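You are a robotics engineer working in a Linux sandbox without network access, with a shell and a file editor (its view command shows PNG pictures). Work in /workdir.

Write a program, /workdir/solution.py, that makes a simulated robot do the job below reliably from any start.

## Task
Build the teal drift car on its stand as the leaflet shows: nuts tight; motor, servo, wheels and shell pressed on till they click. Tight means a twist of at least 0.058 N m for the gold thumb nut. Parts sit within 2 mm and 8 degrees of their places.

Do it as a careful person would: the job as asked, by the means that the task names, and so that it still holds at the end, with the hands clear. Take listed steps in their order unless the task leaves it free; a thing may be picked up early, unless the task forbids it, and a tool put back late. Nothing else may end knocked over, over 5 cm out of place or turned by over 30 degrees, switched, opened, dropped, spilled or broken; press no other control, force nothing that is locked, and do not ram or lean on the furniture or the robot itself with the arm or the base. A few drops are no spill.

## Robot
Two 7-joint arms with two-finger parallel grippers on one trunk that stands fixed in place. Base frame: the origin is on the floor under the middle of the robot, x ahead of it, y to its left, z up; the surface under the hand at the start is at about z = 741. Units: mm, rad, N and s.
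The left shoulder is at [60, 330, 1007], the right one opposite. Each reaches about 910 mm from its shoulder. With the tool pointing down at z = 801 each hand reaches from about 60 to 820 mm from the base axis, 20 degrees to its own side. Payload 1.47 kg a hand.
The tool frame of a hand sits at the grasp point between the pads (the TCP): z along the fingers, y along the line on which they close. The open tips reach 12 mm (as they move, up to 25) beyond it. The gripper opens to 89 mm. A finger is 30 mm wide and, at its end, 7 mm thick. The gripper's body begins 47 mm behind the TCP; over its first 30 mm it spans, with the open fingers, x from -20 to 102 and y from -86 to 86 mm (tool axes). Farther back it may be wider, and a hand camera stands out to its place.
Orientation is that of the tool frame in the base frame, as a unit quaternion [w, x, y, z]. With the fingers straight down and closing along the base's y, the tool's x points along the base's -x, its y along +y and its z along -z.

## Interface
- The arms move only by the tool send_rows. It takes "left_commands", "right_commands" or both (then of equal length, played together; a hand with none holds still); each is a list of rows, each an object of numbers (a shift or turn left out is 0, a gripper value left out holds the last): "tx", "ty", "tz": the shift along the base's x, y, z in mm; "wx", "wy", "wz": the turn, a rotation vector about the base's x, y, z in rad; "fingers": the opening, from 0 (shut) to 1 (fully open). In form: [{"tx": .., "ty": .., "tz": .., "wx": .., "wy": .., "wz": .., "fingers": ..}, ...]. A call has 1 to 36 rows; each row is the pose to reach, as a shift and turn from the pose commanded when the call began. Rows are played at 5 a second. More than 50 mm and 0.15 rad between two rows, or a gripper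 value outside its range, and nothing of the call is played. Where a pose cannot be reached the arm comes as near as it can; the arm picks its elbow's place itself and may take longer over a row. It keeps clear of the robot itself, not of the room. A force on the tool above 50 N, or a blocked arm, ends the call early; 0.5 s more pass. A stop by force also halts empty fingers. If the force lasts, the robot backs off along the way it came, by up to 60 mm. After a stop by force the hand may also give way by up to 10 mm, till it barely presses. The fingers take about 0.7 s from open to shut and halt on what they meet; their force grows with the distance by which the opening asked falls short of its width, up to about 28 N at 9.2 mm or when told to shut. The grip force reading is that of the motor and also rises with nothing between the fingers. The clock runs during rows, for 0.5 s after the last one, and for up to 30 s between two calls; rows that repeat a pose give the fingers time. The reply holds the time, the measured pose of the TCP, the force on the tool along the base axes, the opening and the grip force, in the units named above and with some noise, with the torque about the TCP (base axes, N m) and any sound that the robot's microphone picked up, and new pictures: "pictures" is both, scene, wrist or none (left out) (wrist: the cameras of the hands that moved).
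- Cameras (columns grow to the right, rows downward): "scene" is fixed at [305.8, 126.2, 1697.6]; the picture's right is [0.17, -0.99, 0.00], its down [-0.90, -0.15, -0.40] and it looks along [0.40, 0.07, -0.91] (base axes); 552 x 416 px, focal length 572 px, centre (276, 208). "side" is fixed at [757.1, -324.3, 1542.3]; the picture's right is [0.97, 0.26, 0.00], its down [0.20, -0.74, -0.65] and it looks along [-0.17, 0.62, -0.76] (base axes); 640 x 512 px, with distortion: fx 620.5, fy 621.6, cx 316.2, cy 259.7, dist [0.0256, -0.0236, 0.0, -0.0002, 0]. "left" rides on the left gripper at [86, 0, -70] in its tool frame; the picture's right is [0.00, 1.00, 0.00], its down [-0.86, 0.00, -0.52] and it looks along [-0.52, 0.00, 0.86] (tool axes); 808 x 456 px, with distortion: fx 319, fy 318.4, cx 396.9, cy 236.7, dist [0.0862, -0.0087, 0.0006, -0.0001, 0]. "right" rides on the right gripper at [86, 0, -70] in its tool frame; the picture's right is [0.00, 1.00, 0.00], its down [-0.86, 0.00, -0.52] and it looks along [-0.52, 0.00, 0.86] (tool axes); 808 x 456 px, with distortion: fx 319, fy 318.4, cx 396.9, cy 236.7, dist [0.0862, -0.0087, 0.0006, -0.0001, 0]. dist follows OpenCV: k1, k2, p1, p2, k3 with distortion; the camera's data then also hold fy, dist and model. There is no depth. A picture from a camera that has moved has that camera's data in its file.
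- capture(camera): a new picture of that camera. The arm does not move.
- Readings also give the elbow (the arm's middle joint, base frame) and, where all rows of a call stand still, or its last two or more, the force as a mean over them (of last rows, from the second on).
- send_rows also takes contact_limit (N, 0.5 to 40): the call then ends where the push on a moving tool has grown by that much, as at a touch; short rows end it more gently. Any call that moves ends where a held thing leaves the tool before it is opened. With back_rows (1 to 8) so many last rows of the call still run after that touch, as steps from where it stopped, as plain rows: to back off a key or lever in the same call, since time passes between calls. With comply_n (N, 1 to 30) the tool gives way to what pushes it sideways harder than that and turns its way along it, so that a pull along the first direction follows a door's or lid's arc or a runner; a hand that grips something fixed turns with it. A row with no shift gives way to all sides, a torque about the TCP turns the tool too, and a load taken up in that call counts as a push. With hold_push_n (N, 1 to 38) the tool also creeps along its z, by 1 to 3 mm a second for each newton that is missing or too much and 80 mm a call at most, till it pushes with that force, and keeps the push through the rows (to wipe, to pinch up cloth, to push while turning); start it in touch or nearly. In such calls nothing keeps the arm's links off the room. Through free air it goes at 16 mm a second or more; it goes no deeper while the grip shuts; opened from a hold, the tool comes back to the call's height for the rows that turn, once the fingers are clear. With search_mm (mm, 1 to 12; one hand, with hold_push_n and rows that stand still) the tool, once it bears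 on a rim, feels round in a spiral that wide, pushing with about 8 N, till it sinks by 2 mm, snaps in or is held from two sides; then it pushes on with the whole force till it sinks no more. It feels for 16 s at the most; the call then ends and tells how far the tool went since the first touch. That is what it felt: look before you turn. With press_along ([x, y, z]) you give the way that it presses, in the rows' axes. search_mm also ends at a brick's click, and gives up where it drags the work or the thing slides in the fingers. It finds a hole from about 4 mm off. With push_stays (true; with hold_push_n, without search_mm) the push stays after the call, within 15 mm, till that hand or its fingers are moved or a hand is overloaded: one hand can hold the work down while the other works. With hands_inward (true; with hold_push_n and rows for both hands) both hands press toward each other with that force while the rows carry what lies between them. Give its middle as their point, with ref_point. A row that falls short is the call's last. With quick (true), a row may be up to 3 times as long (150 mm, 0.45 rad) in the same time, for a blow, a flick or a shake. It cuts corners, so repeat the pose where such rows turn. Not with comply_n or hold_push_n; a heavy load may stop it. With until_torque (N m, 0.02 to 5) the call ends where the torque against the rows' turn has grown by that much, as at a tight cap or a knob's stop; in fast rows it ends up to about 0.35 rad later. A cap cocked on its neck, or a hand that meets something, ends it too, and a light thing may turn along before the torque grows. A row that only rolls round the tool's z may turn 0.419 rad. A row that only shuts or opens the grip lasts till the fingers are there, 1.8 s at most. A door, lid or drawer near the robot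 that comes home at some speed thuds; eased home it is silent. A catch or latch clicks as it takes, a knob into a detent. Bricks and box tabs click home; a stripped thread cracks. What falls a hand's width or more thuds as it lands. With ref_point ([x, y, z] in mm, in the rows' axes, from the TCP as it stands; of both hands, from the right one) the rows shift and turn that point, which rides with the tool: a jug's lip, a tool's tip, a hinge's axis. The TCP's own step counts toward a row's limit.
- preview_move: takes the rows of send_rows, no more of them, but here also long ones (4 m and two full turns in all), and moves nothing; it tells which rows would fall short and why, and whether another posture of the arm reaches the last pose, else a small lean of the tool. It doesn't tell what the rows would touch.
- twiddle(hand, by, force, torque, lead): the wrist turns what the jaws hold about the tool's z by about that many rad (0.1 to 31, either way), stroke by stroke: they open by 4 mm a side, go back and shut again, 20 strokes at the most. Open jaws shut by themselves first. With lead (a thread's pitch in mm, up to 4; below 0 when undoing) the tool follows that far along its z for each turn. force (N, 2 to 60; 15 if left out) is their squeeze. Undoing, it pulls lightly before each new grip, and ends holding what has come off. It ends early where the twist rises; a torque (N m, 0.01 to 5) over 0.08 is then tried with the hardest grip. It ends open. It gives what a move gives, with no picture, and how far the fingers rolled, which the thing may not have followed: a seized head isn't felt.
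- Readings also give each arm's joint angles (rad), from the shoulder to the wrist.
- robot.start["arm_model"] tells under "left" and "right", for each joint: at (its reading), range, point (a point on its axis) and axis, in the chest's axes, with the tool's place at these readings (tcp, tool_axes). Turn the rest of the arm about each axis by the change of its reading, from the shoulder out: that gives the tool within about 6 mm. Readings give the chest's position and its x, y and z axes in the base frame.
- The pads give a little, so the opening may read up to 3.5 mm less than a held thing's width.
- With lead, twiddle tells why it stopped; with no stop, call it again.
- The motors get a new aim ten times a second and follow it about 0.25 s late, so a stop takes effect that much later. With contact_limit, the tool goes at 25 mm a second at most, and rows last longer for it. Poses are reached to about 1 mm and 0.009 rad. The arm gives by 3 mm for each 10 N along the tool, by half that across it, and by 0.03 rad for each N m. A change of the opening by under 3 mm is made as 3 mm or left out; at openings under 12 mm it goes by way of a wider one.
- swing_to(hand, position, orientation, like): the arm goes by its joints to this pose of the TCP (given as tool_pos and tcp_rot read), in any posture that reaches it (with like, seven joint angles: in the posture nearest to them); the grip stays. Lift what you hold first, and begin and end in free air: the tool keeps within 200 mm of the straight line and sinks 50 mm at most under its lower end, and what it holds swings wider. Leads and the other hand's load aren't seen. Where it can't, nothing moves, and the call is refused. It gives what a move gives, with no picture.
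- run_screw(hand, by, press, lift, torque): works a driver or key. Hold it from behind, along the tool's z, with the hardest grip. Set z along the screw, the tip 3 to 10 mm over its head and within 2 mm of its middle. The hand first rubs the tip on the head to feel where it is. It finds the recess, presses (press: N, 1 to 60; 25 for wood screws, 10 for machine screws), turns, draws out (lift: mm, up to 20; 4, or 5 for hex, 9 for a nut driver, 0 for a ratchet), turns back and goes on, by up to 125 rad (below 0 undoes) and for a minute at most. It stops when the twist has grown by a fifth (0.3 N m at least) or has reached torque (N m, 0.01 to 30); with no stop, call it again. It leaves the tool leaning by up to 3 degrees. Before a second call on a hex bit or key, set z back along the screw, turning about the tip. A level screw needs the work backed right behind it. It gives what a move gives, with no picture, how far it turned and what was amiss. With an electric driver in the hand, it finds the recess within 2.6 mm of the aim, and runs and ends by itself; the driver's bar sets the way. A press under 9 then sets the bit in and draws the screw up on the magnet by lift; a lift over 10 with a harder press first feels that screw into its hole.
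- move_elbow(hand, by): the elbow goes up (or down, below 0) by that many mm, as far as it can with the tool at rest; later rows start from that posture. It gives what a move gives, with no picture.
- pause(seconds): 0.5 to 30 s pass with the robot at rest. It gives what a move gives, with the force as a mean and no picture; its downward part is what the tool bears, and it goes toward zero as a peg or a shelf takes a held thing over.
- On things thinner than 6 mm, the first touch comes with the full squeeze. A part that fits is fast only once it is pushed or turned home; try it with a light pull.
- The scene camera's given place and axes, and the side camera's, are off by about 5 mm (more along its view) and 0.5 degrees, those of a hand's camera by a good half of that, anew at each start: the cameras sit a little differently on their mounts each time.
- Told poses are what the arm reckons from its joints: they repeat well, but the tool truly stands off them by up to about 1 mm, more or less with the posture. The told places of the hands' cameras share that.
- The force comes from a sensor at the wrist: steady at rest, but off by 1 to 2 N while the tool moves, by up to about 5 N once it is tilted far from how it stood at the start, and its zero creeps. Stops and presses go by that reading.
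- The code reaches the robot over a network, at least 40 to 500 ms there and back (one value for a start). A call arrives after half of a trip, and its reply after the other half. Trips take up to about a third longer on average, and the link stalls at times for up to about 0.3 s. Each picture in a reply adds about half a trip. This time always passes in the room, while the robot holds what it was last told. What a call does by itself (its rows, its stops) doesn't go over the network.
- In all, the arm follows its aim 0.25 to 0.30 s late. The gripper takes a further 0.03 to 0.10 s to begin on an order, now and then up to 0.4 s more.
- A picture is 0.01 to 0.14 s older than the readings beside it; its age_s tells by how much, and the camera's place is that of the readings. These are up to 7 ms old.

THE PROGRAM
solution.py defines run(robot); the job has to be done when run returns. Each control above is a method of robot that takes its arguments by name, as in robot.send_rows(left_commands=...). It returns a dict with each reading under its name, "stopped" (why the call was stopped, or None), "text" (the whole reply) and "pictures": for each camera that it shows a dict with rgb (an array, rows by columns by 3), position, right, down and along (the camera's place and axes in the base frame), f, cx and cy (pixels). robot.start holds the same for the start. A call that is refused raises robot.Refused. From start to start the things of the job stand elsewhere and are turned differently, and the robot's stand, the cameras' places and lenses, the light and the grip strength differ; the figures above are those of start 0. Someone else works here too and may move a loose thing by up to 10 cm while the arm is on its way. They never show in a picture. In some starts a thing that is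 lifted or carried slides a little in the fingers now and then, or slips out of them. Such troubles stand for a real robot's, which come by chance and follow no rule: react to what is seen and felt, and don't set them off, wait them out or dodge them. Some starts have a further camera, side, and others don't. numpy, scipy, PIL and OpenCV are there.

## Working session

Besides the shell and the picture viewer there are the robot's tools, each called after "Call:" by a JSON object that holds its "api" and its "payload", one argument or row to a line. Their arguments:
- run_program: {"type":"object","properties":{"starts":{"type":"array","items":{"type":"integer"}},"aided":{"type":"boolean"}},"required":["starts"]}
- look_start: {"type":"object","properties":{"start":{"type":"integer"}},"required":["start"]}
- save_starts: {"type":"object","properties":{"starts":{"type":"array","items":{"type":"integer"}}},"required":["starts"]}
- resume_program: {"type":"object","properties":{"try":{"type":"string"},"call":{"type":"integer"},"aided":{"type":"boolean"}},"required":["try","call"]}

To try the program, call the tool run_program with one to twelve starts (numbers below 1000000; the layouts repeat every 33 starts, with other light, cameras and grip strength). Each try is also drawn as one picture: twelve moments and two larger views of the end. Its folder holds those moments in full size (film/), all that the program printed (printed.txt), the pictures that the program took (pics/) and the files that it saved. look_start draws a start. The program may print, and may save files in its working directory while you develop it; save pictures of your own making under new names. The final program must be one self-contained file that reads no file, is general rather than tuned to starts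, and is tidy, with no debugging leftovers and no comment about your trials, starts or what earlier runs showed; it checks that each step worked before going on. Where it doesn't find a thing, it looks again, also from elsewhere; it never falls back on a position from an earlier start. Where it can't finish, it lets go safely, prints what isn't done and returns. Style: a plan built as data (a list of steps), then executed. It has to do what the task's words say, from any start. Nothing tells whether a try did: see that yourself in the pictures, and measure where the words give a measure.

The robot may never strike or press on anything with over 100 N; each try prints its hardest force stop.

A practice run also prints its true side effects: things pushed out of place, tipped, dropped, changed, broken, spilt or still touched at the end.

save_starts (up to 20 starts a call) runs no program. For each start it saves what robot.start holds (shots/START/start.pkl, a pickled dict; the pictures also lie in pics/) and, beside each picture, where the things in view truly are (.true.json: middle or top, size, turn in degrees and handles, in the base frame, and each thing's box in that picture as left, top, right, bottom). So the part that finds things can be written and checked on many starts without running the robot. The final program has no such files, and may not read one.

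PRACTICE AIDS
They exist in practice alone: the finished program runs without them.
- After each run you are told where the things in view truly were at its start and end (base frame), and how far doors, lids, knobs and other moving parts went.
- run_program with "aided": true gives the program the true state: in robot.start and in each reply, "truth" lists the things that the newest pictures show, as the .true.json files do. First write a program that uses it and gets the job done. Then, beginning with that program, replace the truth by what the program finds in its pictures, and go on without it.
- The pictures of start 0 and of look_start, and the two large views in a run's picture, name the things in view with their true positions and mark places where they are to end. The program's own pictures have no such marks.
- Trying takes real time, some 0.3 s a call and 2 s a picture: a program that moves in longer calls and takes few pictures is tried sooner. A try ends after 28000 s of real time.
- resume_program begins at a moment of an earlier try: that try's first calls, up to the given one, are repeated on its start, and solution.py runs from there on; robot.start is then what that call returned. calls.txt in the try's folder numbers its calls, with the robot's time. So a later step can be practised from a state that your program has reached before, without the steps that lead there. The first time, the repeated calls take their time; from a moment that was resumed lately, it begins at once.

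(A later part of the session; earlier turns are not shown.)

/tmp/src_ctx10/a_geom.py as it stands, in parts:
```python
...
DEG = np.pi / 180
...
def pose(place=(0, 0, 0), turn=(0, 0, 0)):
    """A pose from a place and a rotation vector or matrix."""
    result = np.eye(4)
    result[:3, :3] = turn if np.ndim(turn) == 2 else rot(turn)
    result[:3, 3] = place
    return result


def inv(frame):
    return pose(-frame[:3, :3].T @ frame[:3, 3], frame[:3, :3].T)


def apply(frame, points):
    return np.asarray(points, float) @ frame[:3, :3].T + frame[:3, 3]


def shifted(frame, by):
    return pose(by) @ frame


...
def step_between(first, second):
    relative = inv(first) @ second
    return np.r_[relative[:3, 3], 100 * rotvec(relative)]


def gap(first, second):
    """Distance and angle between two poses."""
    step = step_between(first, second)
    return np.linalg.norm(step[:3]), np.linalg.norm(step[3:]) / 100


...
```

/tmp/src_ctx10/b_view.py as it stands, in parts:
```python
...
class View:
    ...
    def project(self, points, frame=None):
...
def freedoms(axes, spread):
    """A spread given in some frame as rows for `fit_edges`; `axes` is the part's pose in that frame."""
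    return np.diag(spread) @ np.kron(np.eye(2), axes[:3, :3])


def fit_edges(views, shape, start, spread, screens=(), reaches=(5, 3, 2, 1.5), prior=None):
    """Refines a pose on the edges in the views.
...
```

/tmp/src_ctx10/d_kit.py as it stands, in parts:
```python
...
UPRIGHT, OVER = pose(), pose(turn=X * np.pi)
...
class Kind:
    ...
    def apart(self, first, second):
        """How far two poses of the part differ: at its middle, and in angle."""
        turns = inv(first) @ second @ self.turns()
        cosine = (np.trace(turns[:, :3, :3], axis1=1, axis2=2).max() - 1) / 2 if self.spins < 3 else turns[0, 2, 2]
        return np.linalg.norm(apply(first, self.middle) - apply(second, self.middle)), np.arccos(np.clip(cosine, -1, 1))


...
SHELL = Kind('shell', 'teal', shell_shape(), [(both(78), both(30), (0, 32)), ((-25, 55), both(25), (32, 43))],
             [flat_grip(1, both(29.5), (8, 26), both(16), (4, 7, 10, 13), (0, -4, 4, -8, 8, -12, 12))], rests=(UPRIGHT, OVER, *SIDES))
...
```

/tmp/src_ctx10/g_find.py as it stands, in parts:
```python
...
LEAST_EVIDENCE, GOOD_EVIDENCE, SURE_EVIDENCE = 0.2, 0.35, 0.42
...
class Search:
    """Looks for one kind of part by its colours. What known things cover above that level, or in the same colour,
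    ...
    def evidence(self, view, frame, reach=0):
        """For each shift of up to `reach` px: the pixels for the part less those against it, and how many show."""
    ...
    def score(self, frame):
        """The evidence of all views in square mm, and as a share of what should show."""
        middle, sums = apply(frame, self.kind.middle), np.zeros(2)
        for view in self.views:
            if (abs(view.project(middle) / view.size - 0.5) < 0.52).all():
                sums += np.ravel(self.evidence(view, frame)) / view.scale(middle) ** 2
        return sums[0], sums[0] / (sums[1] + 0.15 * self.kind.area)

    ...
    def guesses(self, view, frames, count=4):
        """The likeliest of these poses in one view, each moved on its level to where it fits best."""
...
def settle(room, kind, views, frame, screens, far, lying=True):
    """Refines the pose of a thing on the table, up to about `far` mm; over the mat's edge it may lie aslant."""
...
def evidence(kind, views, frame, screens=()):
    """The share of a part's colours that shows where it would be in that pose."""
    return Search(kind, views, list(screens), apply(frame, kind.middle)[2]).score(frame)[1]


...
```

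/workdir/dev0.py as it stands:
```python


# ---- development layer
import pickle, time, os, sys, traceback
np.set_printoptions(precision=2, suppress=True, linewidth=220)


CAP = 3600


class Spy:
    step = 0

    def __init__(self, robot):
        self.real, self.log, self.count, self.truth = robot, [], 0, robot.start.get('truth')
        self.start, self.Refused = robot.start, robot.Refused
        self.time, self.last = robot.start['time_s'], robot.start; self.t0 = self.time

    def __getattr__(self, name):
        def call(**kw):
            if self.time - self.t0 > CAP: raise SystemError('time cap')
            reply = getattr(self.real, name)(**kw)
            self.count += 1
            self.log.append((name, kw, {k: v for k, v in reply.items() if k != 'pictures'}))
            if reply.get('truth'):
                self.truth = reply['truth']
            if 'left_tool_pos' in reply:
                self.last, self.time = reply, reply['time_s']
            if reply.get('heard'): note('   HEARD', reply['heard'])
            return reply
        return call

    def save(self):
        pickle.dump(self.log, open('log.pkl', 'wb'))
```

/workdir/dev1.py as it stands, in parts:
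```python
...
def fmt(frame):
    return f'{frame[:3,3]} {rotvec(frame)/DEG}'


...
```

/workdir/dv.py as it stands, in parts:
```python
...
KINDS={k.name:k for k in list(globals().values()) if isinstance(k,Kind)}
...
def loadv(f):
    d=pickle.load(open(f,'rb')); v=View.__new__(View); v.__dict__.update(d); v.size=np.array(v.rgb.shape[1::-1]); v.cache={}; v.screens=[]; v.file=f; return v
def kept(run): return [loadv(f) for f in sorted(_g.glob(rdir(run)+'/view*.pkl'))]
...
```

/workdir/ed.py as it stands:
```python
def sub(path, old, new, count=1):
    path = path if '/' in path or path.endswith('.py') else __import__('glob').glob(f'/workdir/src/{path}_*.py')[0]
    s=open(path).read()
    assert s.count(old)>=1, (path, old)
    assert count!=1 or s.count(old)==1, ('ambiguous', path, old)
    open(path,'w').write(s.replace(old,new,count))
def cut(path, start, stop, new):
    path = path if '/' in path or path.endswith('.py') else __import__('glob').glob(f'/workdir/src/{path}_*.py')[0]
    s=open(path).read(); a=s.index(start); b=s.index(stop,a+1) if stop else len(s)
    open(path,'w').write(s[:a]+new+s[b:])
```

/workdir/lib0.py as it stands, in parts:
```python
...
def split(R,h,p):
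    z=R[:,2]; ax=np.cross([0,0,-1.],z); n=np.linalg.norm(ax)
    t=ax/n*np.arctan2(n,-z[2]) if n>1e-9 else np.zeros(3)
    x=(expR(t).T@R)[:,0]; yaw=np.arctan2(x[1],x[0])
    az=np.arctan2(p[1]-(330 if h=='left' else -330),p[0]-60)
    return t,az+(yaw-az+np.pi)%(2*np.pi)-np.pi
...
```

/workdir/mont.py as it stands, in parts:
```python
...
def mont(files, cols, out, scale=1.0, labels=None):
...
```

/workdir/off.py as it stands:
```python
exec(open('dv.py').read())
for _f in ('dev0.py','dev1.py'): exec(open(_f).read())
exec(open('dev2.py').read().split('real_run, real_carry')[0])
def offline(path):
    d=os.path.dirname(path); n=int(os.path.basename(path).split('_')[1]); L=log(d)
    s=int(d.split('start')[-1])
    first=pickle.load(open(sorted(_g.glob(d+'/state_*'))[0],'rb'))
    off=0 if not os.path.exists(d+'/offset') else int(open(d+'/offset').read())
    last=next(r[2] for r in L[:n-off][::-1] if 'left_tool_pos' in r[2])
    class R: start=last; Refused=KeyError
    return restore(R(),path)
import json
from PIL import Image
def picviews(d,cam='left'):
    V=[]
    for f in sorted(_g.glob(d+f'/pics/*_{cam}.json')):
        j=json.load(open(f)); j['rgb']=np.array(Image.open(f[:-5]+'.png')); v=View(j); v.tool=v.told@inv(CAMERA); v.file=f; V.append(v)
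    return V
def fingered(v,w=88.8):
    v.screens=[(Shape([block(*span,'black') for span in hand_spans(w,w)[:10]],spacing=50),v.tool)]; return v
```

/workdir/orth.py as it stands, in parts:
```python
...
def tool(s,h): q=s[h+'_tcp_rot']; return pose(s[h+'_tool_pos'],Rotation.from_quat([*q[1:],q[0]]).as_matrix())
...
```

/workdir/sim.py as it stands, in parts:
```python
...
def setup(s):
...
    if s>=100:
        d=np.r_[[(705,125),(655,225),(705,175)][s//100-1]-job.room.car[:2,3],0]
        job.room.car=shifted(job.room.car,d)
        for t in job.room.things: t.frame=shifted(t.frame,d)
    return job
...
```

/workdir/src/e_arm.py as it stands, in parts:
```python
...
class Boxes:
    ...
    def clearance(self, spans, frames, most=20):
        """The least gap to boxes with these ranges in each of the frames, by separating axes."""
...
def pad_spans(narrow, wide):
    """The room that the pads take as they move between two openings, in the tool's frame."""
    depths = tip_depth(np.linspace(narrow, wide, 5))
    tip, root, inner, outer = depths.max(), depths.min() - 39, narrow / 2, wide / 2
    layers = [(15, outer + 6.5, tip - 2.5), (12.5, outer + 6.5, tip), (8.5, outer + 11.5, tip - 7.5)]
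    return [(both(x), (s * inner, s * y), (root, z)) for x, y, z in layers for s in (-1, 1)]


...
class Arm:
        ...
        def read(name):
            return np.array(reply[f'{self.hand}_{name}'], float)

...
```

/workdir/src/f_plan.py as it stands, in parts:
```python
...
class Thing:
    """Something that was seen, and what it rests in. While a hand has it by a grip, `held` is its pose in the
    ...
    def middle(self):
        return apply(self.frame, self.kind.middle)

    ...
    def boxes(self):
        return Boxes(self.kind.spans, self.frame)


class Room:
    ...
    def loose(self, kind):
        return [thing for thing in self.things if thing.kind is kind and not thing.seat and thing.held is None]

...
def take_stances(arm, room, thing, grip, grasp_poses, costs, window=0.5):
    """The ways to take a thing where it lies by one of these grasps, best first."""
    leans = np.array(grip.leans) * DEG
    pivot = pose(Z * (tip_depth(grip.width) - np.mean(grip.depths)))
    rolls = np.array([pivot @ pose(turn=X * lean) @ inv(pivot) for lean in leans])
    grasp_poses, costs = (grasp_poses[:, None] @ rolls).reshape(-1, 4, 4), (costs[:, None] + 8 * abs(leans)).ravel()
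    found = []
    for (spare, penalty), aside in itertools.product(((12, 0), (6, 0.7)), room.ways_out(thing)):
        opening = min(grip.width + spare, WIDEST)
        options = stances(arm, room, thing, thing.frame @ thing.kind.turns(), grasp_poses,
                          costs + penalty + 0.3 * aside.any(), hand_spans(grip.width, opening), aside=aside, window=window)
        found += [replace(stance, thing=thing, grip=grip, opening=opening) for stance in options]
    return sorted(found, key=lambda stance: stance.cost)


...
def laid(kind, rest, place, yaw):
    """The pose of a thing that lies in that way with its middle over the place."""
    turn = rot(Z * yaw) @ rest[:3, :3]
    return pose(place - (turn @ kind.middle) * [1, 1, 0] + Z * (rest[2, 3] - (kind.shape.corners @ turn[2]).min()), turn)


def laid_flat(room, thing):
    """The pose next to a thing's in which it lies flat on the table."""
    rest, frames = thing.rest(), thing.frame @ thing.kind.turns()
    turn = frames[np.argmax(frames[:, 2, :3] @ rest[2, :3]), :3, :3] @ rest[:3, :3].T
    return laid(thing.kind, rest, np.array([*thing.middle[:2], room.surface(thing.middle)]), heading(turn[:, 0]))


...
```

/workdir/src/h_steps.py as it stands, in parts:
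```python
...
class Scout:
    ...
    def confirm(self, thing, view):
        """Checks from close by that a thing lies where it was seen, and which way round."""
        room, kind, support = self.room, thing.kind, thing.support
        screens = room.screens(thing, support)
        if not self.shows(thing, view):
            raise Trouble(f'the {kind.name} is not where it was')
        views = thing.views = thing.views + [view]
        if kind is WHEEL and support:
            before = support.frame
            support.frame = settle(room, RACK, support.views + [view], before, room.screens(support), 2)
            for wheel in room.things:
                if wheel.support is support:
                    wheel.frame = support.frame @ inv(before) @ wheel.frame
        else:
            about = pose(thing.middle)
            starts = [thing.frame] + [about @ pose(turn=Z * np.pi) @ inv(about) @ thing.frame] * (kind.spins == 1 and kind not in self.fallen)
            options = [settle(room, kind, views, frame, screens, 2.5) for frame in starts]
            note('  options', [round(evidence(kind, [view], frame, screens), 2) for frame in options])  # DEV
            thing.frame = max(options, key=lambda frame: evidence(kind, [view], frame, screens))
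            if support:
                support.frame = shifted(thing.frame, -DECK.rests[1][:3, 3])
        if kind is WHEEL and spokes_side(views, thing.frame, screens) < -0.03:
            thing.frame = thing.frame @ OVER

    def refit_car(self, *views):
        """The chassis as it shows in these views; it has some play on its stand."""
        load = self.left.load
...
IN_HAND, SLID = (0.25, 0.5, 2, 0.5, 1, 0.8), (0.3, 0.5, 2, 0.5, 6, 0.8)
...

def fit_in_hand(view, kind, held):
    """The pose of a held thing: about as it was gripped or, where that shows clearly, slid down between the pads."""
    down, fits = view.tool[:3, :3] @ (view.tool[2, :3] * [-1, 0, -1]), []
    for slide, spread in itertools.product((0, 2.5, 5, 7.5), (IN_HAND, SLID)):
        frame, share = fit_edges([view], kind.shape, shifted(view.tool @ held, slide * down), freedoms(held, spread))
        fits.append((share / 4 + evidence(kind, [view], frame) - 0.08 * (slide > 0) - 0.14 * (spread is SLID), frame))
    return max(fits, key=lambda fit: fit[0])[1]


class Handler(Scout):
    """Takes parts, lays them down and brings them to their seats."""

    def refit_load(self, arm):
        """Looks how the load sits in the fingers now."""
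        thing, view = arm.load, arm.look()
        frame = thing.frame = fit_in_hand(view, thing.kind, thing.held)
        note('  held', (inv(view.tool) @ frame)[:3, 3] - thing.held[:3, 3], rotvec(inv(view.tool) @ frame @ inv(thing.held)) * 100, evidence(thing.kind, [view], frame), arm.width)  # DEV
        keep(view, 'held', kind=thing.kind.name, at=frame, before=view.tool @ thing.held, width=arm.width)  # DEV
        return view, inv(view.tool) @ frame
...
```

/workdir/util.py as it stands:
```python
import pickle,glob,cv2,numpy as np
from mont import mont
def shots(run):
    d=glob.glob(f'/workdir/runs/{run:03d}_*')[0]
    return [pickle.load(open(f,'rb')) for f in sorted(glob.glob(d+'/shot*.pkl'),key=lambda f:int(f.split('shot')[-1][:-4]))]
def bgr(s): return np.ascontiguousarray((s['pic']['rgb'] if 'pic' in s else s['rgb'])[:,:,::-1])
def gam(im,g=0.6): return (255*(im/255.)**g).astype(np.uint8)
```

```bash
cd /workdir && cp -r src /tmp/src_ctx11 && grep -n -A40 "press the shell" runs/032_start190/notes.txt | cut -c1-220 | head -60; echo; grep -A60 "press the shell" runs/032_start186/notes.txt | cut -c1-200 | head -70; cat L.py; cat sim.py | head -60
```

```text
315:[489 1094s] == press the shell on
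316-[489 1094s]  relocating to [475.   -34.2  740.33] [ 0.  0. 60.] 5.43 None
317-[496 1115s] calibrated right [-2.5   1.02 -8.08  0.53  0.06  0.76] 743.16 430 3
318-[496 1115s]  take shell right at [779.12 -44.43 762.58] cost 3.3 axis 1 off -0 depth 7.0 tilt 20 open +12
319-[500 1120s]   shows 0.70
320-[500 1120s]   options [np.float64(0.71), np.float64(0.36)]
321-[500 1120s]   hover [ 0.46  0.36  0.27 -0.   -0.53 -0.09]
322-[502 1123s]   near [1.78 0.33 0.01 0.01 0.02 1.87] 0.44
323-[502 1123s]   shows 0.68
324-[503 1126s]   down [ 0.14 -0.29 -0.15  0.23 -0.01 -0.49] [0.1 0.2 0.3] None
325-[511 1137s]   held [-0.12 -2.02 -1.51] [-0.49  0.02 -0.53] 0.67 55.40
326-[513 1142s]   laid [-0.83  0.1  -1.52 -0.02  0.07 -0.07] [0.2 0.2 0.8] stop
327-[516 1150s]  take shell left at [475.04 -33.92 760.33] cost 0.1 axis 1 off -0 depth 10.0 tilt 0 open +12
328-[519 1155s]   shows 0.39
329-[519 1155s]   options [np.float64(0.45), np.float64(0.06)]
330-[519 1155s]   hover [ 1.47  2.49  3.46  2.97 -2.8  -0.47]
331-[521 1158s]   near [-0.08  0.95 -0.03 -0.03 -0.03 -1.01] 0.22
332-[521 1158s]   shows 0.41
333-[522 1160s]   down [-0.18 -0.02  0.12  0.02  0.04 -0.32] [-0.1 -0.2  0.3] None
334-[525 1166s] TROUBLE the part slipped out of the fingers
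335-[538 1187s] stock  MISSING ['shell']
336-[559 1230s]   examined shell [362.08 -64.24 760.29] [344.33 -35.8  761.08] [46.5  14.64 33.47] -0.10
337-[559 1230s]    suspect 0.23 [370.9  -34.7  758.33]
338-[567 1274s]   examined shell [370.9  -34.7  758.33] [357.22 -17.86 764.42] [56.51 18.12 32.19] 0.02
339-[567 1274s] stock  MISSING ['shell']
340-[567 1274s] TROUBLE no shell is in sight
341-[580 1319s] stock  MISSING ['shell']
342-[601 1364s]   examined shell [362.97 -65.2  760.3 ] [345.31 -35.56 757.09] [49.26 14.23 32.01] -0.10
343-[601 1364s]    suspect 0.21 [381.3  -35.05 758.33]
344-[609 1404s]   examined shell [381.3  -35.05 758.33] [365.97 -22.05 760.07] [37.13  8.18 32.44] -0.05
345-[609 1404s] stock  MISSING ['shell']
346-[609 1404s] TROUBLE no shell is in sight
347-[622 1450s] stock  MISSING ['shell']
348-[643 1497s]   examined shell [362.54 -65.15 760.31] [344.52 -35.95 759.35] [48.11 14.81 32.76] -0.11
349-[643 1497s]    suspect 0.21 [380.75 -34.51 758.33]
350-[651 1540s]   examined shell [380.75 -34.51 758.33] [357.53 -19.43 760.79] [44.62 14.25 33.36] -0.04
351-[651 1540s] stock  MISSING ['shell']
352-[651 1540s] TROUBLE no shell is in sight
353-[664 1590s] stock  MISSING ['shell']
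354-[685 1638s]   examined shell [362.19 -65.22 760.32] [349.76 -38.73 759.84] [35.85  5.75 32.55] -0.11
355-[685 1638s]    suspect 0.22 [379.09 -35.   758.33]

[514 1122s] == press the shell on
[514 1122s]  take shell left at [547.51 159.52 761.59] cost 0.6 axis 1 off -0 depth 13.0 tilt 0 open +12
[519 1130s]   shows 0.47
[519 1130s]   options [np.float64(0.47), np.float64(0.06)]
[519 1130s]   hover [-0.15  0.12  0.18  0.08  0.33 -0.02]
[520 1132s] TROUBLE the hand met something
[534 1152s] stock shell(546,158,762) rack(606,-20,746) rack(673,315,746) rest(770,25,747) MISSING []
[534 1152s]  take shell left at [545.79 157.84 761.65] cost 0.6 axis 1 off -0 depth 13.0 tilt 0 open +12
[538 1164s]   shows 0.48
[538 1164s]   options [np.float64(0.47), np.float64(0.08)]
[538 1164s]   hover [-0.4   0.02  0.46 -0.05  0.22  0.25]
[539 1166s] TROUBLE the hand met something
[553 1187s] stock shell(544,156,762) rack(606,-20,746) rack(673,315,745) rest(770,24,747) MISSING []
[553 1187s]  take shell left at [544.31 156.06 761.6 ] cost 0.6 axis 1 off -0 depth 13.0 tilt 0 open +12
[557 1200s]   shows 0.49
[557 1200s]   options [np.float64(0.48), np.float64(0.07)]
[557 1200s]   hover [-0.18 -0.02  0.23  0.09  0.19  0.07]
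[558 1202s] TROUBLE the hand met something
[572 1222s] stock shell(543,154,762) rack(606,-20,746) rack(673,315,745) rest(770,25,747) MISSING []
[572 1222s]  take shell left at [543.03 154.5  761.54] cost 0.6 axis 1 off -0 depth 13.0 tilt 0 open +12
[576 1235s]   shows 0.36
[576 1235s]   options [np.float64(0.36), np.float64(0.12)]
[576 1235s]   hover [-0.14 -0.02  0.19  0.04  0.27  0.04]
[578 1238s]   near [ 0.45 -0.4   0.   -0.    0.    0.77] 0.09
[578 1238s]   shows 0.31
[579 1240s]   down [-0.51 -0.03 -0.26 -0.31  0.11  0.03] [-0.1  0.2 -0.2] None
[581 1245s]   NOWAY no clear way for the arm [ 0.36  0.32 -0.01  2.2   0.01  0.61  2.71] [ 0.33  0.63  0.    1.46 -0.    1.05  0.33]
[587 1254s]   held [ 0.03 -0.03 -0.97] [ 0.03  0.14 -0.18] -0.04 56.00
[587 1254s]   car [ 0.29 -0.28 -0.02 -0.    0.01 -0.48] 0.76
[589 1256s]   held [ 0.    0.14 -1.72] [ 0.04  0.29 -0.15] -0.04 61.20
[589 1256s]   car [ 0.05  0.   -0.   -0.    0.   -0.29] 0.91
[592 1262s]   felt [ 0.05  0.41 11.89] [ 2.6 -0.1  4.2] []
[595 1267s]   felt [ 0.85  0.35 10.49] [1.8 0.1 3.7] []
[598 1272s]   felt [ 0.75  0.27 12.09] [1.  0.1 4. ] []
[601 1276s]   felt [ 0.41 -0.59 11.59] [ 1.6 -1.2  3.9] []
[604 1282s]   felt [ 0.39  0.21 11.89] [1.3 0.2 4. ] []
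[607 1287s]   felt [ 0.55 -0.11  8.99] [1.7 0.  3.9] []
[608 1288s]   push 8 [-0.05  0.19  6.49] [ 2.9 -1.1  4.3] []
[609 1289s]   push 12 [-0.55 -0.01  2.69] [ 0.7 -0.6  7.7] []
[610 1291s]    HEARD snap
[610 1291s]   push 16 [-0.75  0.29  0.89] [ 0.4 -0.2 12.9] ['snap']
[611 1293s]   eased [-0.95  0.29  1.29] [ 0.9 -0.2  1.1] ['snap']
[612 1294s]   eased [-0.05  0.09  1.99] [-0.1 -0.2 -0.7] ['snap']
[615 1297s]   car [0. 0. 0. 0. 0. 0.] 0.00
[615 1297s]   inspect [-0.17 -0.24 -0.08] 0.26 0.50 0.94 0.60
[617 1303s] END cpu 67.54 wall 2094.09 MB 305
import glob as _g, time, pickle, sys
for _f in sorted(_g.glob('/workdir/src/*.py')): exec(compile(open(_f).read(),_f,'exec'))
from util import shots, bgr, gam, mont
np.set_printoptions(precision=2,suppress=True,linewidth=200)
exec(open('off.py').read())
def setup(s):
    class R: start=pickle.load(open(f'/workdir/shots/{s%100}/start.pkl','rb'))
    job=Builder(R); job.room=true_room(s%100)
    if s>=100:
        d=np.r_[[(705,125),(655,225),(705,175)][s//100-1]-job.room.car[:2,3],0]
        job.room.car=shifted(job.room.car,d)
        for t in job.room.things: t.frame=shifted(t.frame,d)
    return job
def describe(take):
    g=take.grasp; grip=take.grip; loc=(grip.face.mean(0)-g[:3,3])@g[:3,:3]
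    til=lambda T:np.degrees(np.arccos(min(1,-T[2,2])))
    return f"{take.arm.hand[0]}{take.cost:.1f}(ax{grip.axis} o{-loc[0]:.0f} d{tip_depth(grip.width)-loc[2]:.1f} t{til(take.path[0]):.0f})"
def play(job,steps=PLAN,verbose=False):
    room=job.room; out=[]
    def take(st):
        job.got=st
        if st.cost>4.3 or verbose: out.append('take '+describe(st))
        return True
    def relocate(t,l):
        k=t.thing.kind; r=max(k.rests,key=lambda r:r[2,:3]@l.frame[2,:3]); p=apply(l.frame,k.middle); fall=apply(l.frame,k.shape.corners)[:,2].min()-room.surface(p)
        lean=np.degrees(np.arccos(min(1,r[2,:3]@l.frame[2,:3])))
        if k is WHEEL and lean>5 and abs(l.frame[2,2])>.4: r=UPRIGHT if l.frame[2,2]>0 else OVER
        out.append(f'{t.thing.middle[:2].round()} reloc {describe(t)} -> {l.frame[:2,3].round()} {l.cost:.1f}'+(f' up{r[2,:3].round()} lean {lean:.0f} fall {fall:.0f} t{np.degrees(np.arccos(-l.path[0][2,2])):.0f}' if l.settles else ''))
        p[2]=room.surface(p); t.thing.frame=laid(k,r,p,0.3) if l.settles else l.frame; t.thing.support=None
    job.take,job.relocate,job.shove=take,relocate,lambda st: out.append('SHOVE')
    for step in steps:
        seat=step.seat; n=len(out); t0=time.time()
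        try: job.fetch(seat); th=job.got.thing
        except Trouble as e:
            th=next((t for t in room.things if t.kind is seat.kind and not t.seat),None); out.append(f'**FAIL {e} {th and th.middle.round()}')
        if len(out)>n: out.insert(n,'| '+seat.kind.name[:5]); out.append(f'{time.time()-t0:.0f}s')
        if th:
            th.frame=room.car@seat.frame; th.seat=seat
            if step.after is Builder.press_home:
                o=press_stances(job.left,room,th,step.point)
                if not o or o[0].cost>2.5: out.append(f'| PRESS {seat.kind.name} '+(f'{o[0].cost:.1f} tilt {np.degrees(np.arccos(min(1,-o[0].path[0][2,2]))):.0f}' if o else '**FAIL'))
            if step.after is Builder.screw_down:
                o=screw_stances(job.left,room,th,seat)
                if not o or o[0][2]-o[0][1]<1 or o[0][0].cost>2: out.append('| SCREW '+(f'{o[0][0].cost:.1f} {o[0][1]:.1f} {o[0][2]:.1f}' if o else '**FAIL'))
    return ' '.join(out)
if __name__=='__main__':
  for s in map(int,sys.argv[1:]):
    t0=time.time(); job=setup(s); print('start',s,job.room.car[:2,3],play(job),f'[{time.time()-t0:.0f}s]',flush=True)
```

```bash
cd /workdir && cat > t_sh.py <<'EOF'
exec(open('off.py').read())
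V=[v for v in kept('/workdir/runs/032_start190') if getattr(v,'kind',None)=='shell' and v.tag in('hover','near','held')]
W=[v for v in kept('/workdir/runs/032_start186') if getattr(v,'kind',None)=='shell' and v.tag in('hover','near','held')]
print([(v.file[-11:],v.tag) for v in V+W])
def ov(v):
    im=gam(v.rgb[:,:,::-1],0.7).copy()
    for solid in SHELL.shape.solids:
        px=v.project(apply(v.at,solid.ends.reshape(-1,3)))
        cv2.polylines(im,[cv2.convexHull(px.astype(np.int32))],True,(0,0,255),1)
    for p in SHELL.shape.patches:
        cv2.polylines(im,[v.project(apply(v.at,p.outline)).astype(np.int32)],True,(0,255,255),1)
    return im[:,130:680]
mont([ov(v) for v in V[-2:]+W[-4:]],3,'v/m.png',labels=[v.file[-7:-4]+v.tag for v in V[-2:]+W[-4:]])
EOF
python t_sh.py
```

```text
[('view078.pkl', 'hover'), ('view079.pkl', 'near'), ('view080.pkl', 'held'), ('view081.pkl', 'hover'), ('view082.pkl', 'near'), ('view079.pkl', 'hover'), ('view086.pkl', 'hover'), ('view093.pkl', 'hover'), ('view100.pkl', 'hover'), ('view101.pkl', 'near'), ('view102.pkl', 'held'), ('view103.pkl', 'held')]
```

View /workdir/v/m.png

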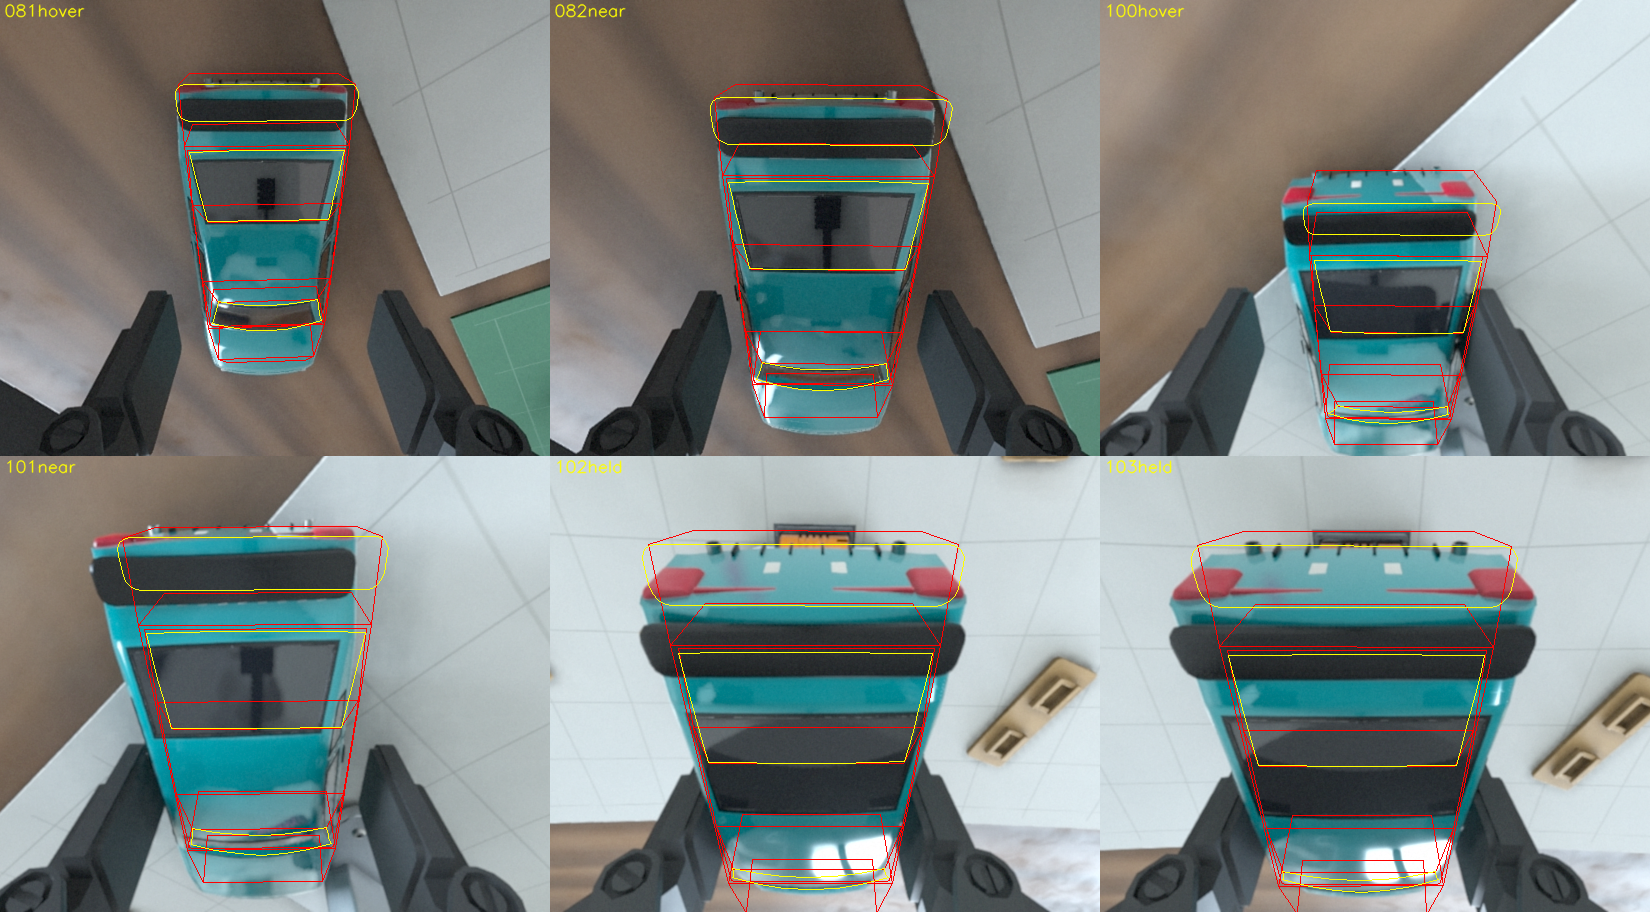

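```bash
cd /workdir && nproc && cat > p1.py <<'EOF'
from ed import *
sub('f', """        found += [replace(stance, thing=thing, grip=grip, opening=opening) for stance in options]
""", """        found += [replace(stance, thing=thing, grip=grip, opening=opening) for stance in options
                  if not aside.any() or thing.boxes().clearance(pad_spans(opening, opening), stance.path[2:]).min() > 0]
""")
sub('h', """            note('  options', [round(evidence(kind, [view], frame, screens), 2) for frame in options])  # DEV
            thing.frame = max(options, key=lambda frame: evidence(kind, [view], frame, screens))
""", """            note('  options', [round(evidence(kind, [view], frame, screens), 2) for frame in options])  # DEV
            thing.frame = max(options, key=lambda frame: evidence(kind, [view], frame, screens))
            search = Search(kind, [view], screens, thing.middle[2])
            turned = [about @ pose(turn=Z * yaw * DEG) @ inv(about) @ starts[0] for yaw in (0, -6, 6)]
            afresh = settle(room, kind, [view], search.guesses(view, turned, 1)[0], screens, 2.5)
            note('  afresh', search.score(afresh)[1], search.score(thing.frame)[1], *kind.apart(afresh, thing.frame))  # DEV
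            if search.score(afresh)[1] > search.score(thing.frame)[1] + 0.12:
                thing.frame, thing.views = afresh, [view]
""")
cut('h', 'def fit_in_hand', 'class Handler', '''def fit_in_hand(view, kind, held):
    """The pose of a held thing: about as it was gripped or, where that shows clearly, slid or turned between the pads."""
    def fit(start, spread, doubt):
        frame, share = fit_edges([view], kind.shape, start, freedoms(held, spread))
        return share / 4 + evidence(kind, [view], frame) - doubt, frame

    down = view.tool[:3, :3] @ (view.tool[2, :3] * [-1, 0, -1])
    fits = [fit(shifted(view.tool @ held, slide * down), spread, 0.08 * (slide > 0) + doubt)
            for slide in (0, 2.5, 5, 7.5) for spread, doubt in ((IN_HAND, 0), (SLID, 0.14))]
    if max(worth for worth, _ in fits) < GOOD_EVIDENCE:
        search, pivot = Search(kind, [view], [], 0), pose(apply(held, kind.middle))
        starts = [view.tool @ pivot @ pose((x, 0, z), Y * pitch * DEG) @ inv(pivot) @ held
                  for x in (-5, 0, 5) for z in (-4, 0, 4, 8) for pitch in range(-28, 29, 7)]
        fits += [fit(start, SLID, 0.3) for start in sorted(starts, key=lambda start: -search.score(start)[1])[:3]]
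    return max(fits, key=lambda fit: fit[0])[1]


''')
EOF
python p1.py; cat ed.py | head -20
cat > t_sh2.py <<'EOF'
exec(open('off.py').read())
def ov(v,at):
    im=gam(v.rgb[:,:,::-1],0.7).copy()
    for solid in SHELL.shape.solids:
        px=v.project(apply(at,solid.ends.reshape(-1,3)))
        cv2.polylines(im,[cv2.convexHull(px.astype(np.int32))],True,(0,0,255),1)
    for p in SHELL.shape.patches:
        cv2.polylines(im,[v.project(apply(at,p.outline)).astype(np.int32)],True,(0,255,255),1)
    return im[:,130:680]
ims=[]
for d,n,st in (('032_start190',81,'state_0489_step12'),('032_start186',100,'state_0514_step12')):
    job,_=offline(f'/workdir/runs/{d}/{st}.pkl'); v=fingered(loadv(f'/workdir/runs/{d}/view{n:03d}.pkl'),71)
    th=job.room.loose(SHELL)[0]
    th.frame=laid_flat(job.room,Thing(SHELL,v.at)) if n==100 else laid(SHELL,UPRIGHT,np.array([475.04,-33.92,job.room.level-2]),60*DEG)
    note=lambda *a: print(*a)
    t0=time.time(); job.confirm(th,v); print(fmt(th.frame),time.time()-t0); ims.append(ov(v,th.frame))
for n in (102,103):
    v=loadv(f'/workdir/runs/032_start186/view{n:03d}.pkl'); fingered(v,v.width)
    t0=time.time(); f=fit_in_hand(v,SHELL,inv(v.tool)@v.before); print(step_between(v.before,f),evidence(SHELL,[v],f),time.time()-t0); ims.append(ov(v,f))
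mont(ims,2,'v/m.png')
EOF
python t_sh2.py
```

```text
2
def sub(path, old, new, count=1):
    path = path if '/' in path or path.endswith('.py') else __import__('glob').glob(f'/workdir/src/{path}_*.py')[0]
    s=open(path).read()
    assert s.count(old)>=1, (path, old)
    assert count!=1 or s.count(old)==1, ('ambiguous', path, old)
    open(path,'w').write(s.replace(old,new,count))
def cut(path, start, stop, new):
    path = path if '/' in path or path.endswith('.py') else __import__('glob').glob(f'/workdir/src/{path}_*.py')[0]
    s=open(path).read(); a=s.index(start); b=s.index(stop,a+1) if stop else len(s)
    open(path,'w').write(s[:a]+new+s[b:])
  shows 0.3894771739436297
  options [np.float64(0.46), np.float64(0.06)]
  afresh 0.6149241030213467 0.45532780722981114 6.603820560334053 0.030512758430187373
[469.89 -35.37 739.21] [ 0.11 -0.04 59.63] 0.3471677303314209
  shows 0.3684203104631831
  options [np.float64(0.43), np.float64(0.12)]
  afresh 0.48879780404123485 0.43138478735753616 1.324544992765903 0.06599890103264708
[542.5  151.71 741.23] [  0.01  -0.02 133.87] 0.2835404872894287
[ -0.47   0.03  -2.06   0.2  -22.09   0.58] 0.39533119041489634 2.1727919578552246
[ -0.27  -0.13  -0.79   0.27 -22.2    0.29] 0.45190349552221687 2.1573739051818848
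```

View /workdir/v/m.png

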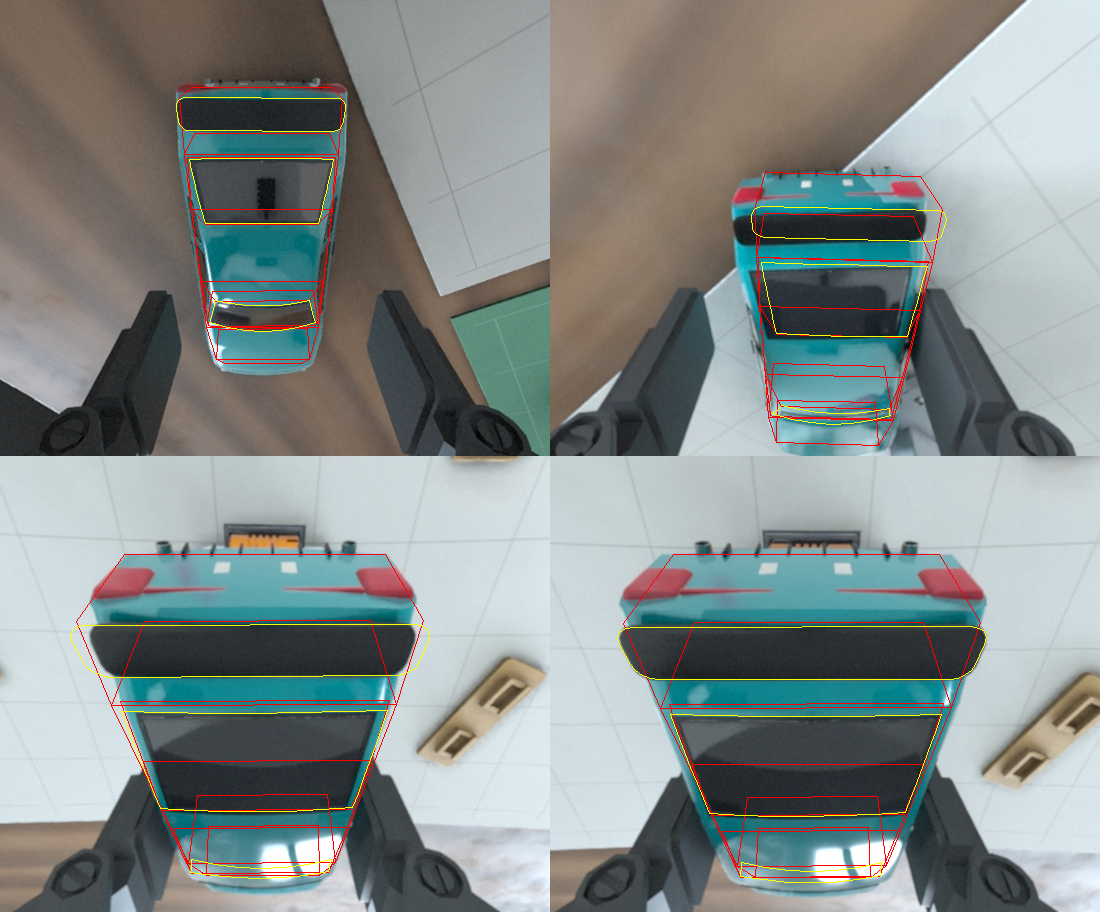

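```bash
cd /workdir && cat > t_sh3.py <<'EOF'
exec(open('off.py').read())
import re as _re
src=open('/tmp/src_ctx11/h_steps.py').read(); old=src[src.index('def fit_in_hand'):src.index('class Handler')].replace('fit_in_hand','old_fit'); exec(old)
n=0
for d in sorted(_g.glob('/workdir/runs/03[02]_*')+_g.glob('/workdir/runs/029_*')):
    for v in kept(d):
        if v.tag!='held': continue
        k=KINDS[v.kind]; fingered(v,v.width); n+=1
        if evidence(k,[v],v.at)>0.33: continue
        a=old_fit(v,k,inv(v.tool)@v.before); b=fit_in_hand(v,k,inv(v.tool)@v.before)
        print(v.file[14:],v.kind,round(evidence(k,[v],a),2),round(evidence(k,[v],b),2),step_between(a,b) if gap(a,b)[0]>1e-3 else '')
print(n)
EOF
(python t_sh3.py > /tmp/t_sh3.txt 2>&1 &) ; timeout 560 python sim.py $(seq 0 32) 2>&1 | cut -c1-330; cat /tmp/t_sh3.txt
```

```text
start 0 [656. 175.] | speed [696. 243.] reloc l1.3(ax1 o-0 d2.0 t0) -> [565. -85.] 2.9 1s | batte [754. 169.] reloc l3.3(ax1 o5 d-1.0 t0) -> [430. 200.] 4.9 5s [21s]
start 1 [655. 125.] | bumpe [585. 174.] reloc l2.9(ax1 o-10 d2.0 t0) -> [535. 225.] 3.2 5s [24s]
start 2 [655. 175.]  [15s]
start 3 [655. 125.]  [19s]
start 4 [655. 125.] | servo [649. 169.] reloc l2.8(ax0 o5 d-1.0 t10) -> [ 505. -135.] 4.2 3s | speed [519. 103.] reloc l1.3(ax1 o-0 d2.0 t0) -> [ 505. -135.] 2.3 1s | bumpe [566. 147.] reloc l3.0(ax1 o5 d0.0 t0) -> [460. 150.] 4.1 5s [25s]
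start 5 [706. 175.] | motor [754. 230.] reloc l2.7(ax1 o5 d1.0 t0) -> [625. -10.] 3.4 3s | PRESS motor 3.2 tilt 8 | speed [659. 481.] reloc l2.9(ax0 o0 d0.0 t10) -> [625. -10.] 4.4 2s | bumpe [796. 214.] reloc l4.4(ax1 o15 d-1.6 t10) -> [610. -25.] 6.0 5s | nut [896. 296.] reloc l3.4(ax0 o10 d3.0 t40) -> [685. 350.] 5.5 11s | PR
start 6 [655. 125.] | batte [672.  47.] reloc l1.7(ax1 o-0 d2.0 t0) -> [565. -90.] 2.2 1s | shell [ 785. -140.] reloc r3.2(ax1 o-0 d7.0 t11) -> [ 430. -135.] 5.1 3s [21s]
start 7 [655. 125.]  [17s]
start 8 [656. 125.] | bumpe [617.  64.] reloc l1.7(ax1 o-0 d2.0 t0) -> [550.   0.] 2.1 3s [22s]
start 9 [655. 125.]  [20s]
start 10 [655. 125.] | servo [558. 120.] reloc l1.6(ax1 o-0 d3.0 t0) -> [505. 120.] 1.8 2s | speed take l4.6(ax0 o9 d0.0 t0) 3s | bumpe [726.  45.] reloc l2.5(ax1 o-0 d0.0 t10) -> [520. -15.] 3.4 3s [27s]
start 11 [655. 125.] | motor [782. -94.] reloc l2.1(ax0 o10 d4.5 t40) -> [520. 180.] 5.1 3s | speed [758.  61.] reloc l2.1(ax1 o-0 d0.0 t10) -> [505. 165.] 3.1 2s [26s]
start 12 [705. 225.] | motor [851. -13.] reloc l3.3(ax0 o10 d4.5 t50) -> [580.  40.] 6.2 2s | PRESS motor 3.2 tilt 8 | servo [854. 232.] reloc l2.9(ax0 o-0 d-1.0 t20) -> [580.  40.] 4.4 2s | batte [629. 184.] reloc l1.9(ax1 o-0 d2.0 t0) -> [565.  40.] 2.4 2s [26s]
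start 13 [655. 125.] | shell [ 710. -125.] reloc r1.5(ax1 o-0 d13.0 t0) -> [ 550. -105.] 1.9 4s [21s]
start 14 [655. 125.] | servo [800.  99.] reloc l2.5(ax0 o-10 d2.0 t20) -> [580. -75.] 3.9 2s | shell [ 756. -134.] reloc r2.2(ax1 o-0 d10.0 t4) -> [ 430. -135.] 4.1 4s [27s]
start 15 [656. 125.] | servo [812. 123.] reloc l2.6(ax1 o5 d1.0 t20) -> [505. 120.] 4.1 2s | speed [743. 428.] reloc l2.9(ax1 o0 d0.0 t10) -> [685. 300.] 4.2 2s | wheel [664. -61.] reloc r1.6(ax0 o-0 d4.5 t0) -> [520. -75.] 2.0 4s [32s]
start 16 [656. 175.]  [17s]
start 17 [655. 125.] | servo [570. 138.] reloc l2.9(ax0 o10 d0.0 t10) -> [565. 300.] 3.8 3s | batte [658. 193.] reloc l3.8(ax1 o25 d2.0 t0) -> [685. 255.] 4.1 5s | bumpe [781. -41.] reloc l3.8(ax0 o10 d1.0 t40) -> [685. 255.] 6.4 5s | nut [787. -96.] reloc l2.4(ax0 o10 d4.5 t40) -> [685. 240.] 5.1 17s [44s]
start 18 [655. 175.] | servo [644. 252.] reloc l1.5(ax1 o-0 d1.0 t0) -> [475. 305.] 2.7 1s | bumpe [720. -40.] reloc l2.7(ax1 o0 d0.0 t10) -> [520. 260.] 4.0 3s [20s]
start 19 [655. 125.] | servo SHOVE **FAIL the servo cannot be taken where it lies [735. 142. 749.] 43s | speed [791. 112.] reloc l2.9(ax1 o5 d-0.0 t20) -> [520. 195.] 4.3 2s | nut [ 685. -194.] reloc r1.9(ax0 o-0 d4.5 t0) -> [ 505. -135.] 2.5 12s [71s]
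start 20 [656. 125.] | servo [787. 311.] reloc l1.8(ax1 o0 d1.0 t10) -> [ 505. -135.] 3.5 3s [22s]
030_start137/view009.pkl motor 0.02 0.02 
030_start151/view024.pkl servo 0.32 0.32 
032_start183/view027.pkl battery 0.1 0.1 
032_start186/view027.pkl battery 0.17 0.17 
032_start186/view102.pkl shell -0.04 0.4 [ -0.51   0.    -3.03   0.15 -21.95   0.4 ]
032_start186/view103.pkl shell -0.04 0.45 [ -0.27   0.01  -2.51   0.22 -21.91   0.15]
371
```

```bash
cd /workdir && (timeout 500 python sim.py 5 21 22 23 24 25 26 > /tmp/s1.txt 2>&1 &) ; timeout 500 python sim.py 27 28 29 30 31 32 > /tmp/s2.txt 2>&1; sleep 45; cat /tmp/s1.txt /tmp/s2.txt | cut -c1-900
```

```text
start 5 [706. 175.] | motor [754. 230.] reloc l2.7(ax1 o5 d1.0 t0) -> [625. -10.] 3.4 4s | PRESS motor 3.2 tilt 8 | speed [659. 481.] reloc l2.9(ax0 o0 d0.0 t10) -> [625. -10.] 4.4 2s | bumpe [796. 214.] reloc l4.4(ax1 o15 d-1.6 t10) -> [610. -25.] 6.0 6s | nut [896. 296.] reloc l3.4(ax0 o10 d3.0 t40) -> [685. 350.] 5.5 12s | PRESS wheel **FAIL [39s]
start 21 [655. 125.] | motor [794. 398.] reloc l3.0(ax1 o0 d0.0 t10) -> [ 550. -105.] 4.7 2s | batte [589. 413.] reloc l3.1(ax1 o-0 d0.0 t10) -> [ 535. -105.] 4.7 3s | bumpe [809. 178.] reloc l2.9(ax1 o-0 d0.0 t10) -> [ 535. -105.] 4.3 3s | shell [547. 160.] reloc l6.8(ax1 o10 d10.0 t65) -> [422. 179.] 10.4 up[0. 0. 1.] lean 54 fall 0 t11 42s [68s]
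start 22 [655. 125.] | bumpe [735.  64.] reloc l2.5(ax1 o-0 d0.0 t10) -> [550. 270.] 3.5 7s [25s]
start 23 [655. 125.] | motor [734. 196.] reloc l1.2(ax1 o-0 d2.0 t0) -> [520.  90.] 2.9 1s | servo [787.  94.] reloc l2.6(ax1 o5 d1.0 t20) -> [505. 105.] 4.0 2s | bumpe [733. 100.] reloc r9.2(ax1 o14 d4.5 t65) -> [458. 101.] 13.2 up[0. 0. 1.] lean 58 fall 0 t7 25s [47s]
start 27 [655. 125.] | servo [798. 276.] reloc l1.8(ax1 o0 d1.0 t10) -> [580. 300.] 3.1 2s [21s]
start 28 [656. 125.] | motor [678. 436.] reloc l3.5(ax1 o5 d0.0 t10) -> [520. 210.] 4.7 2s [24s]
start 29 [655. 125.] | servo [816. 159.] reloc l2.7(ax0 o-5 d1.0 t20) -> [520.  60.] 4.2 2s | shell [ 783. -163.] reloc r2.0(ax1 o-0 d10.0 t10) -> [ 430. -135.] 3.9 3s [27s]
start 30 [656. 125.]  [21s]
start 31 [655. 175.] | servo [792. 158.] reloc l2.8(ax0 o-0 d-1.0 t10) -> [475.  95.] 4.6 2s [24s]
start 32 [655. 125.] | bumpe [742. 411.] reloc l2.8(ax1 o0 d0.0 t10) -> [685. 300.] 3.5 3s [24s]
```

```bash
cd /workdir && cat /tmp/s1.txt | tail -3 | cut -c1-700; cat > t_23.py <<'EOF'
exec(open('sim.py').read().split("if __name__")[0])
job=setup(23); room=job.room
for t in room.things: print(t.kind.name, fmt(t.frame))
print(room.car[:3,3])
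EOF
python t_23.py; ls shots/23 shots/23/pics 2>/dev/null; grep -l "start23\|start56" -r runs --include=notes.txt -s | head; ls runs | grep -E "start(23|56|122|155)$"
```

```text
start 22 [655. 125.] | bumpe [735.  64.] reloc l2.5(ax1 o-0 d0.0 t10) -> [550. 270.] 3.5 7s [25s]
start 23 [655. 125.] | motor [734. 196.] reloc l1.2(ax1 o-0 d2.0 t0) -> [520.  90.] 2.9 1s | servo [787.  94.] reloc l2.6(ax1 o5 d1.0 t20) -> [505. 105.] 4.0 2s | bumpe [733. 100.] reloc r9.2(ax1 o14 d4.5 t65) -> [458. 101.] 13.2 up[0. 0. 1.] lean 58 fall 0 t7 25s [47s]
start 24 [655. 125.] | batte [592. 155.] reloc l4.4(ax1 o25 d2.0 t0) -> [520.  45.] 4.8 6s [19s]
speed controller [689. 373. 742.] [  0.   0. -81.]
battery [523. 361. 742.] [  0.   0. -26.]
bumper [733. 100. 742.] [ 0.  0. 62.]
top deck [737. -39. 753.] [0. 0. 7.]
rest [737.   -39.   741.95] [0. 0. 7.]
motor [733.62 196.29 742.  ] [ 0.  0. 51.]
servo [787.  94. 742.] [  -0.   -0. -169.]
nut [710. 242. 742.] [  -0.   -0. -131.]
nut [753. -89. 742.] [ 0.  0. 47.]
wheel [579. 220. 758.] [-89.28 -13.34  13.34]
wheel [621. 233. 758.] [-89.28 -13.34  13.34]
wheel [580.  24. 758.] [ -17.66  118.14 -118.14]
wheel [622.  36. 758.] [ -17.66  118.14 -118.14]
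shell [ 566. -125.  742.] [  -0.   -0. -123.]
rack [600.  226.5 742. ] [ 0.  0. 17.]
rack [601.  30. 742.] [  -0.   -0. -163.]
[655. 125. 797.]
shots/23:
pics
start.pkl

shots/23/pics:
000_left.json
000_left.png
000_left.true.json
000_right.json
000_right.png
000_right.true.json
000_scene.json
000_scene.png
000_scene.true.json
000_side.json
000_side.png
000_side.true.json
023_start23
```

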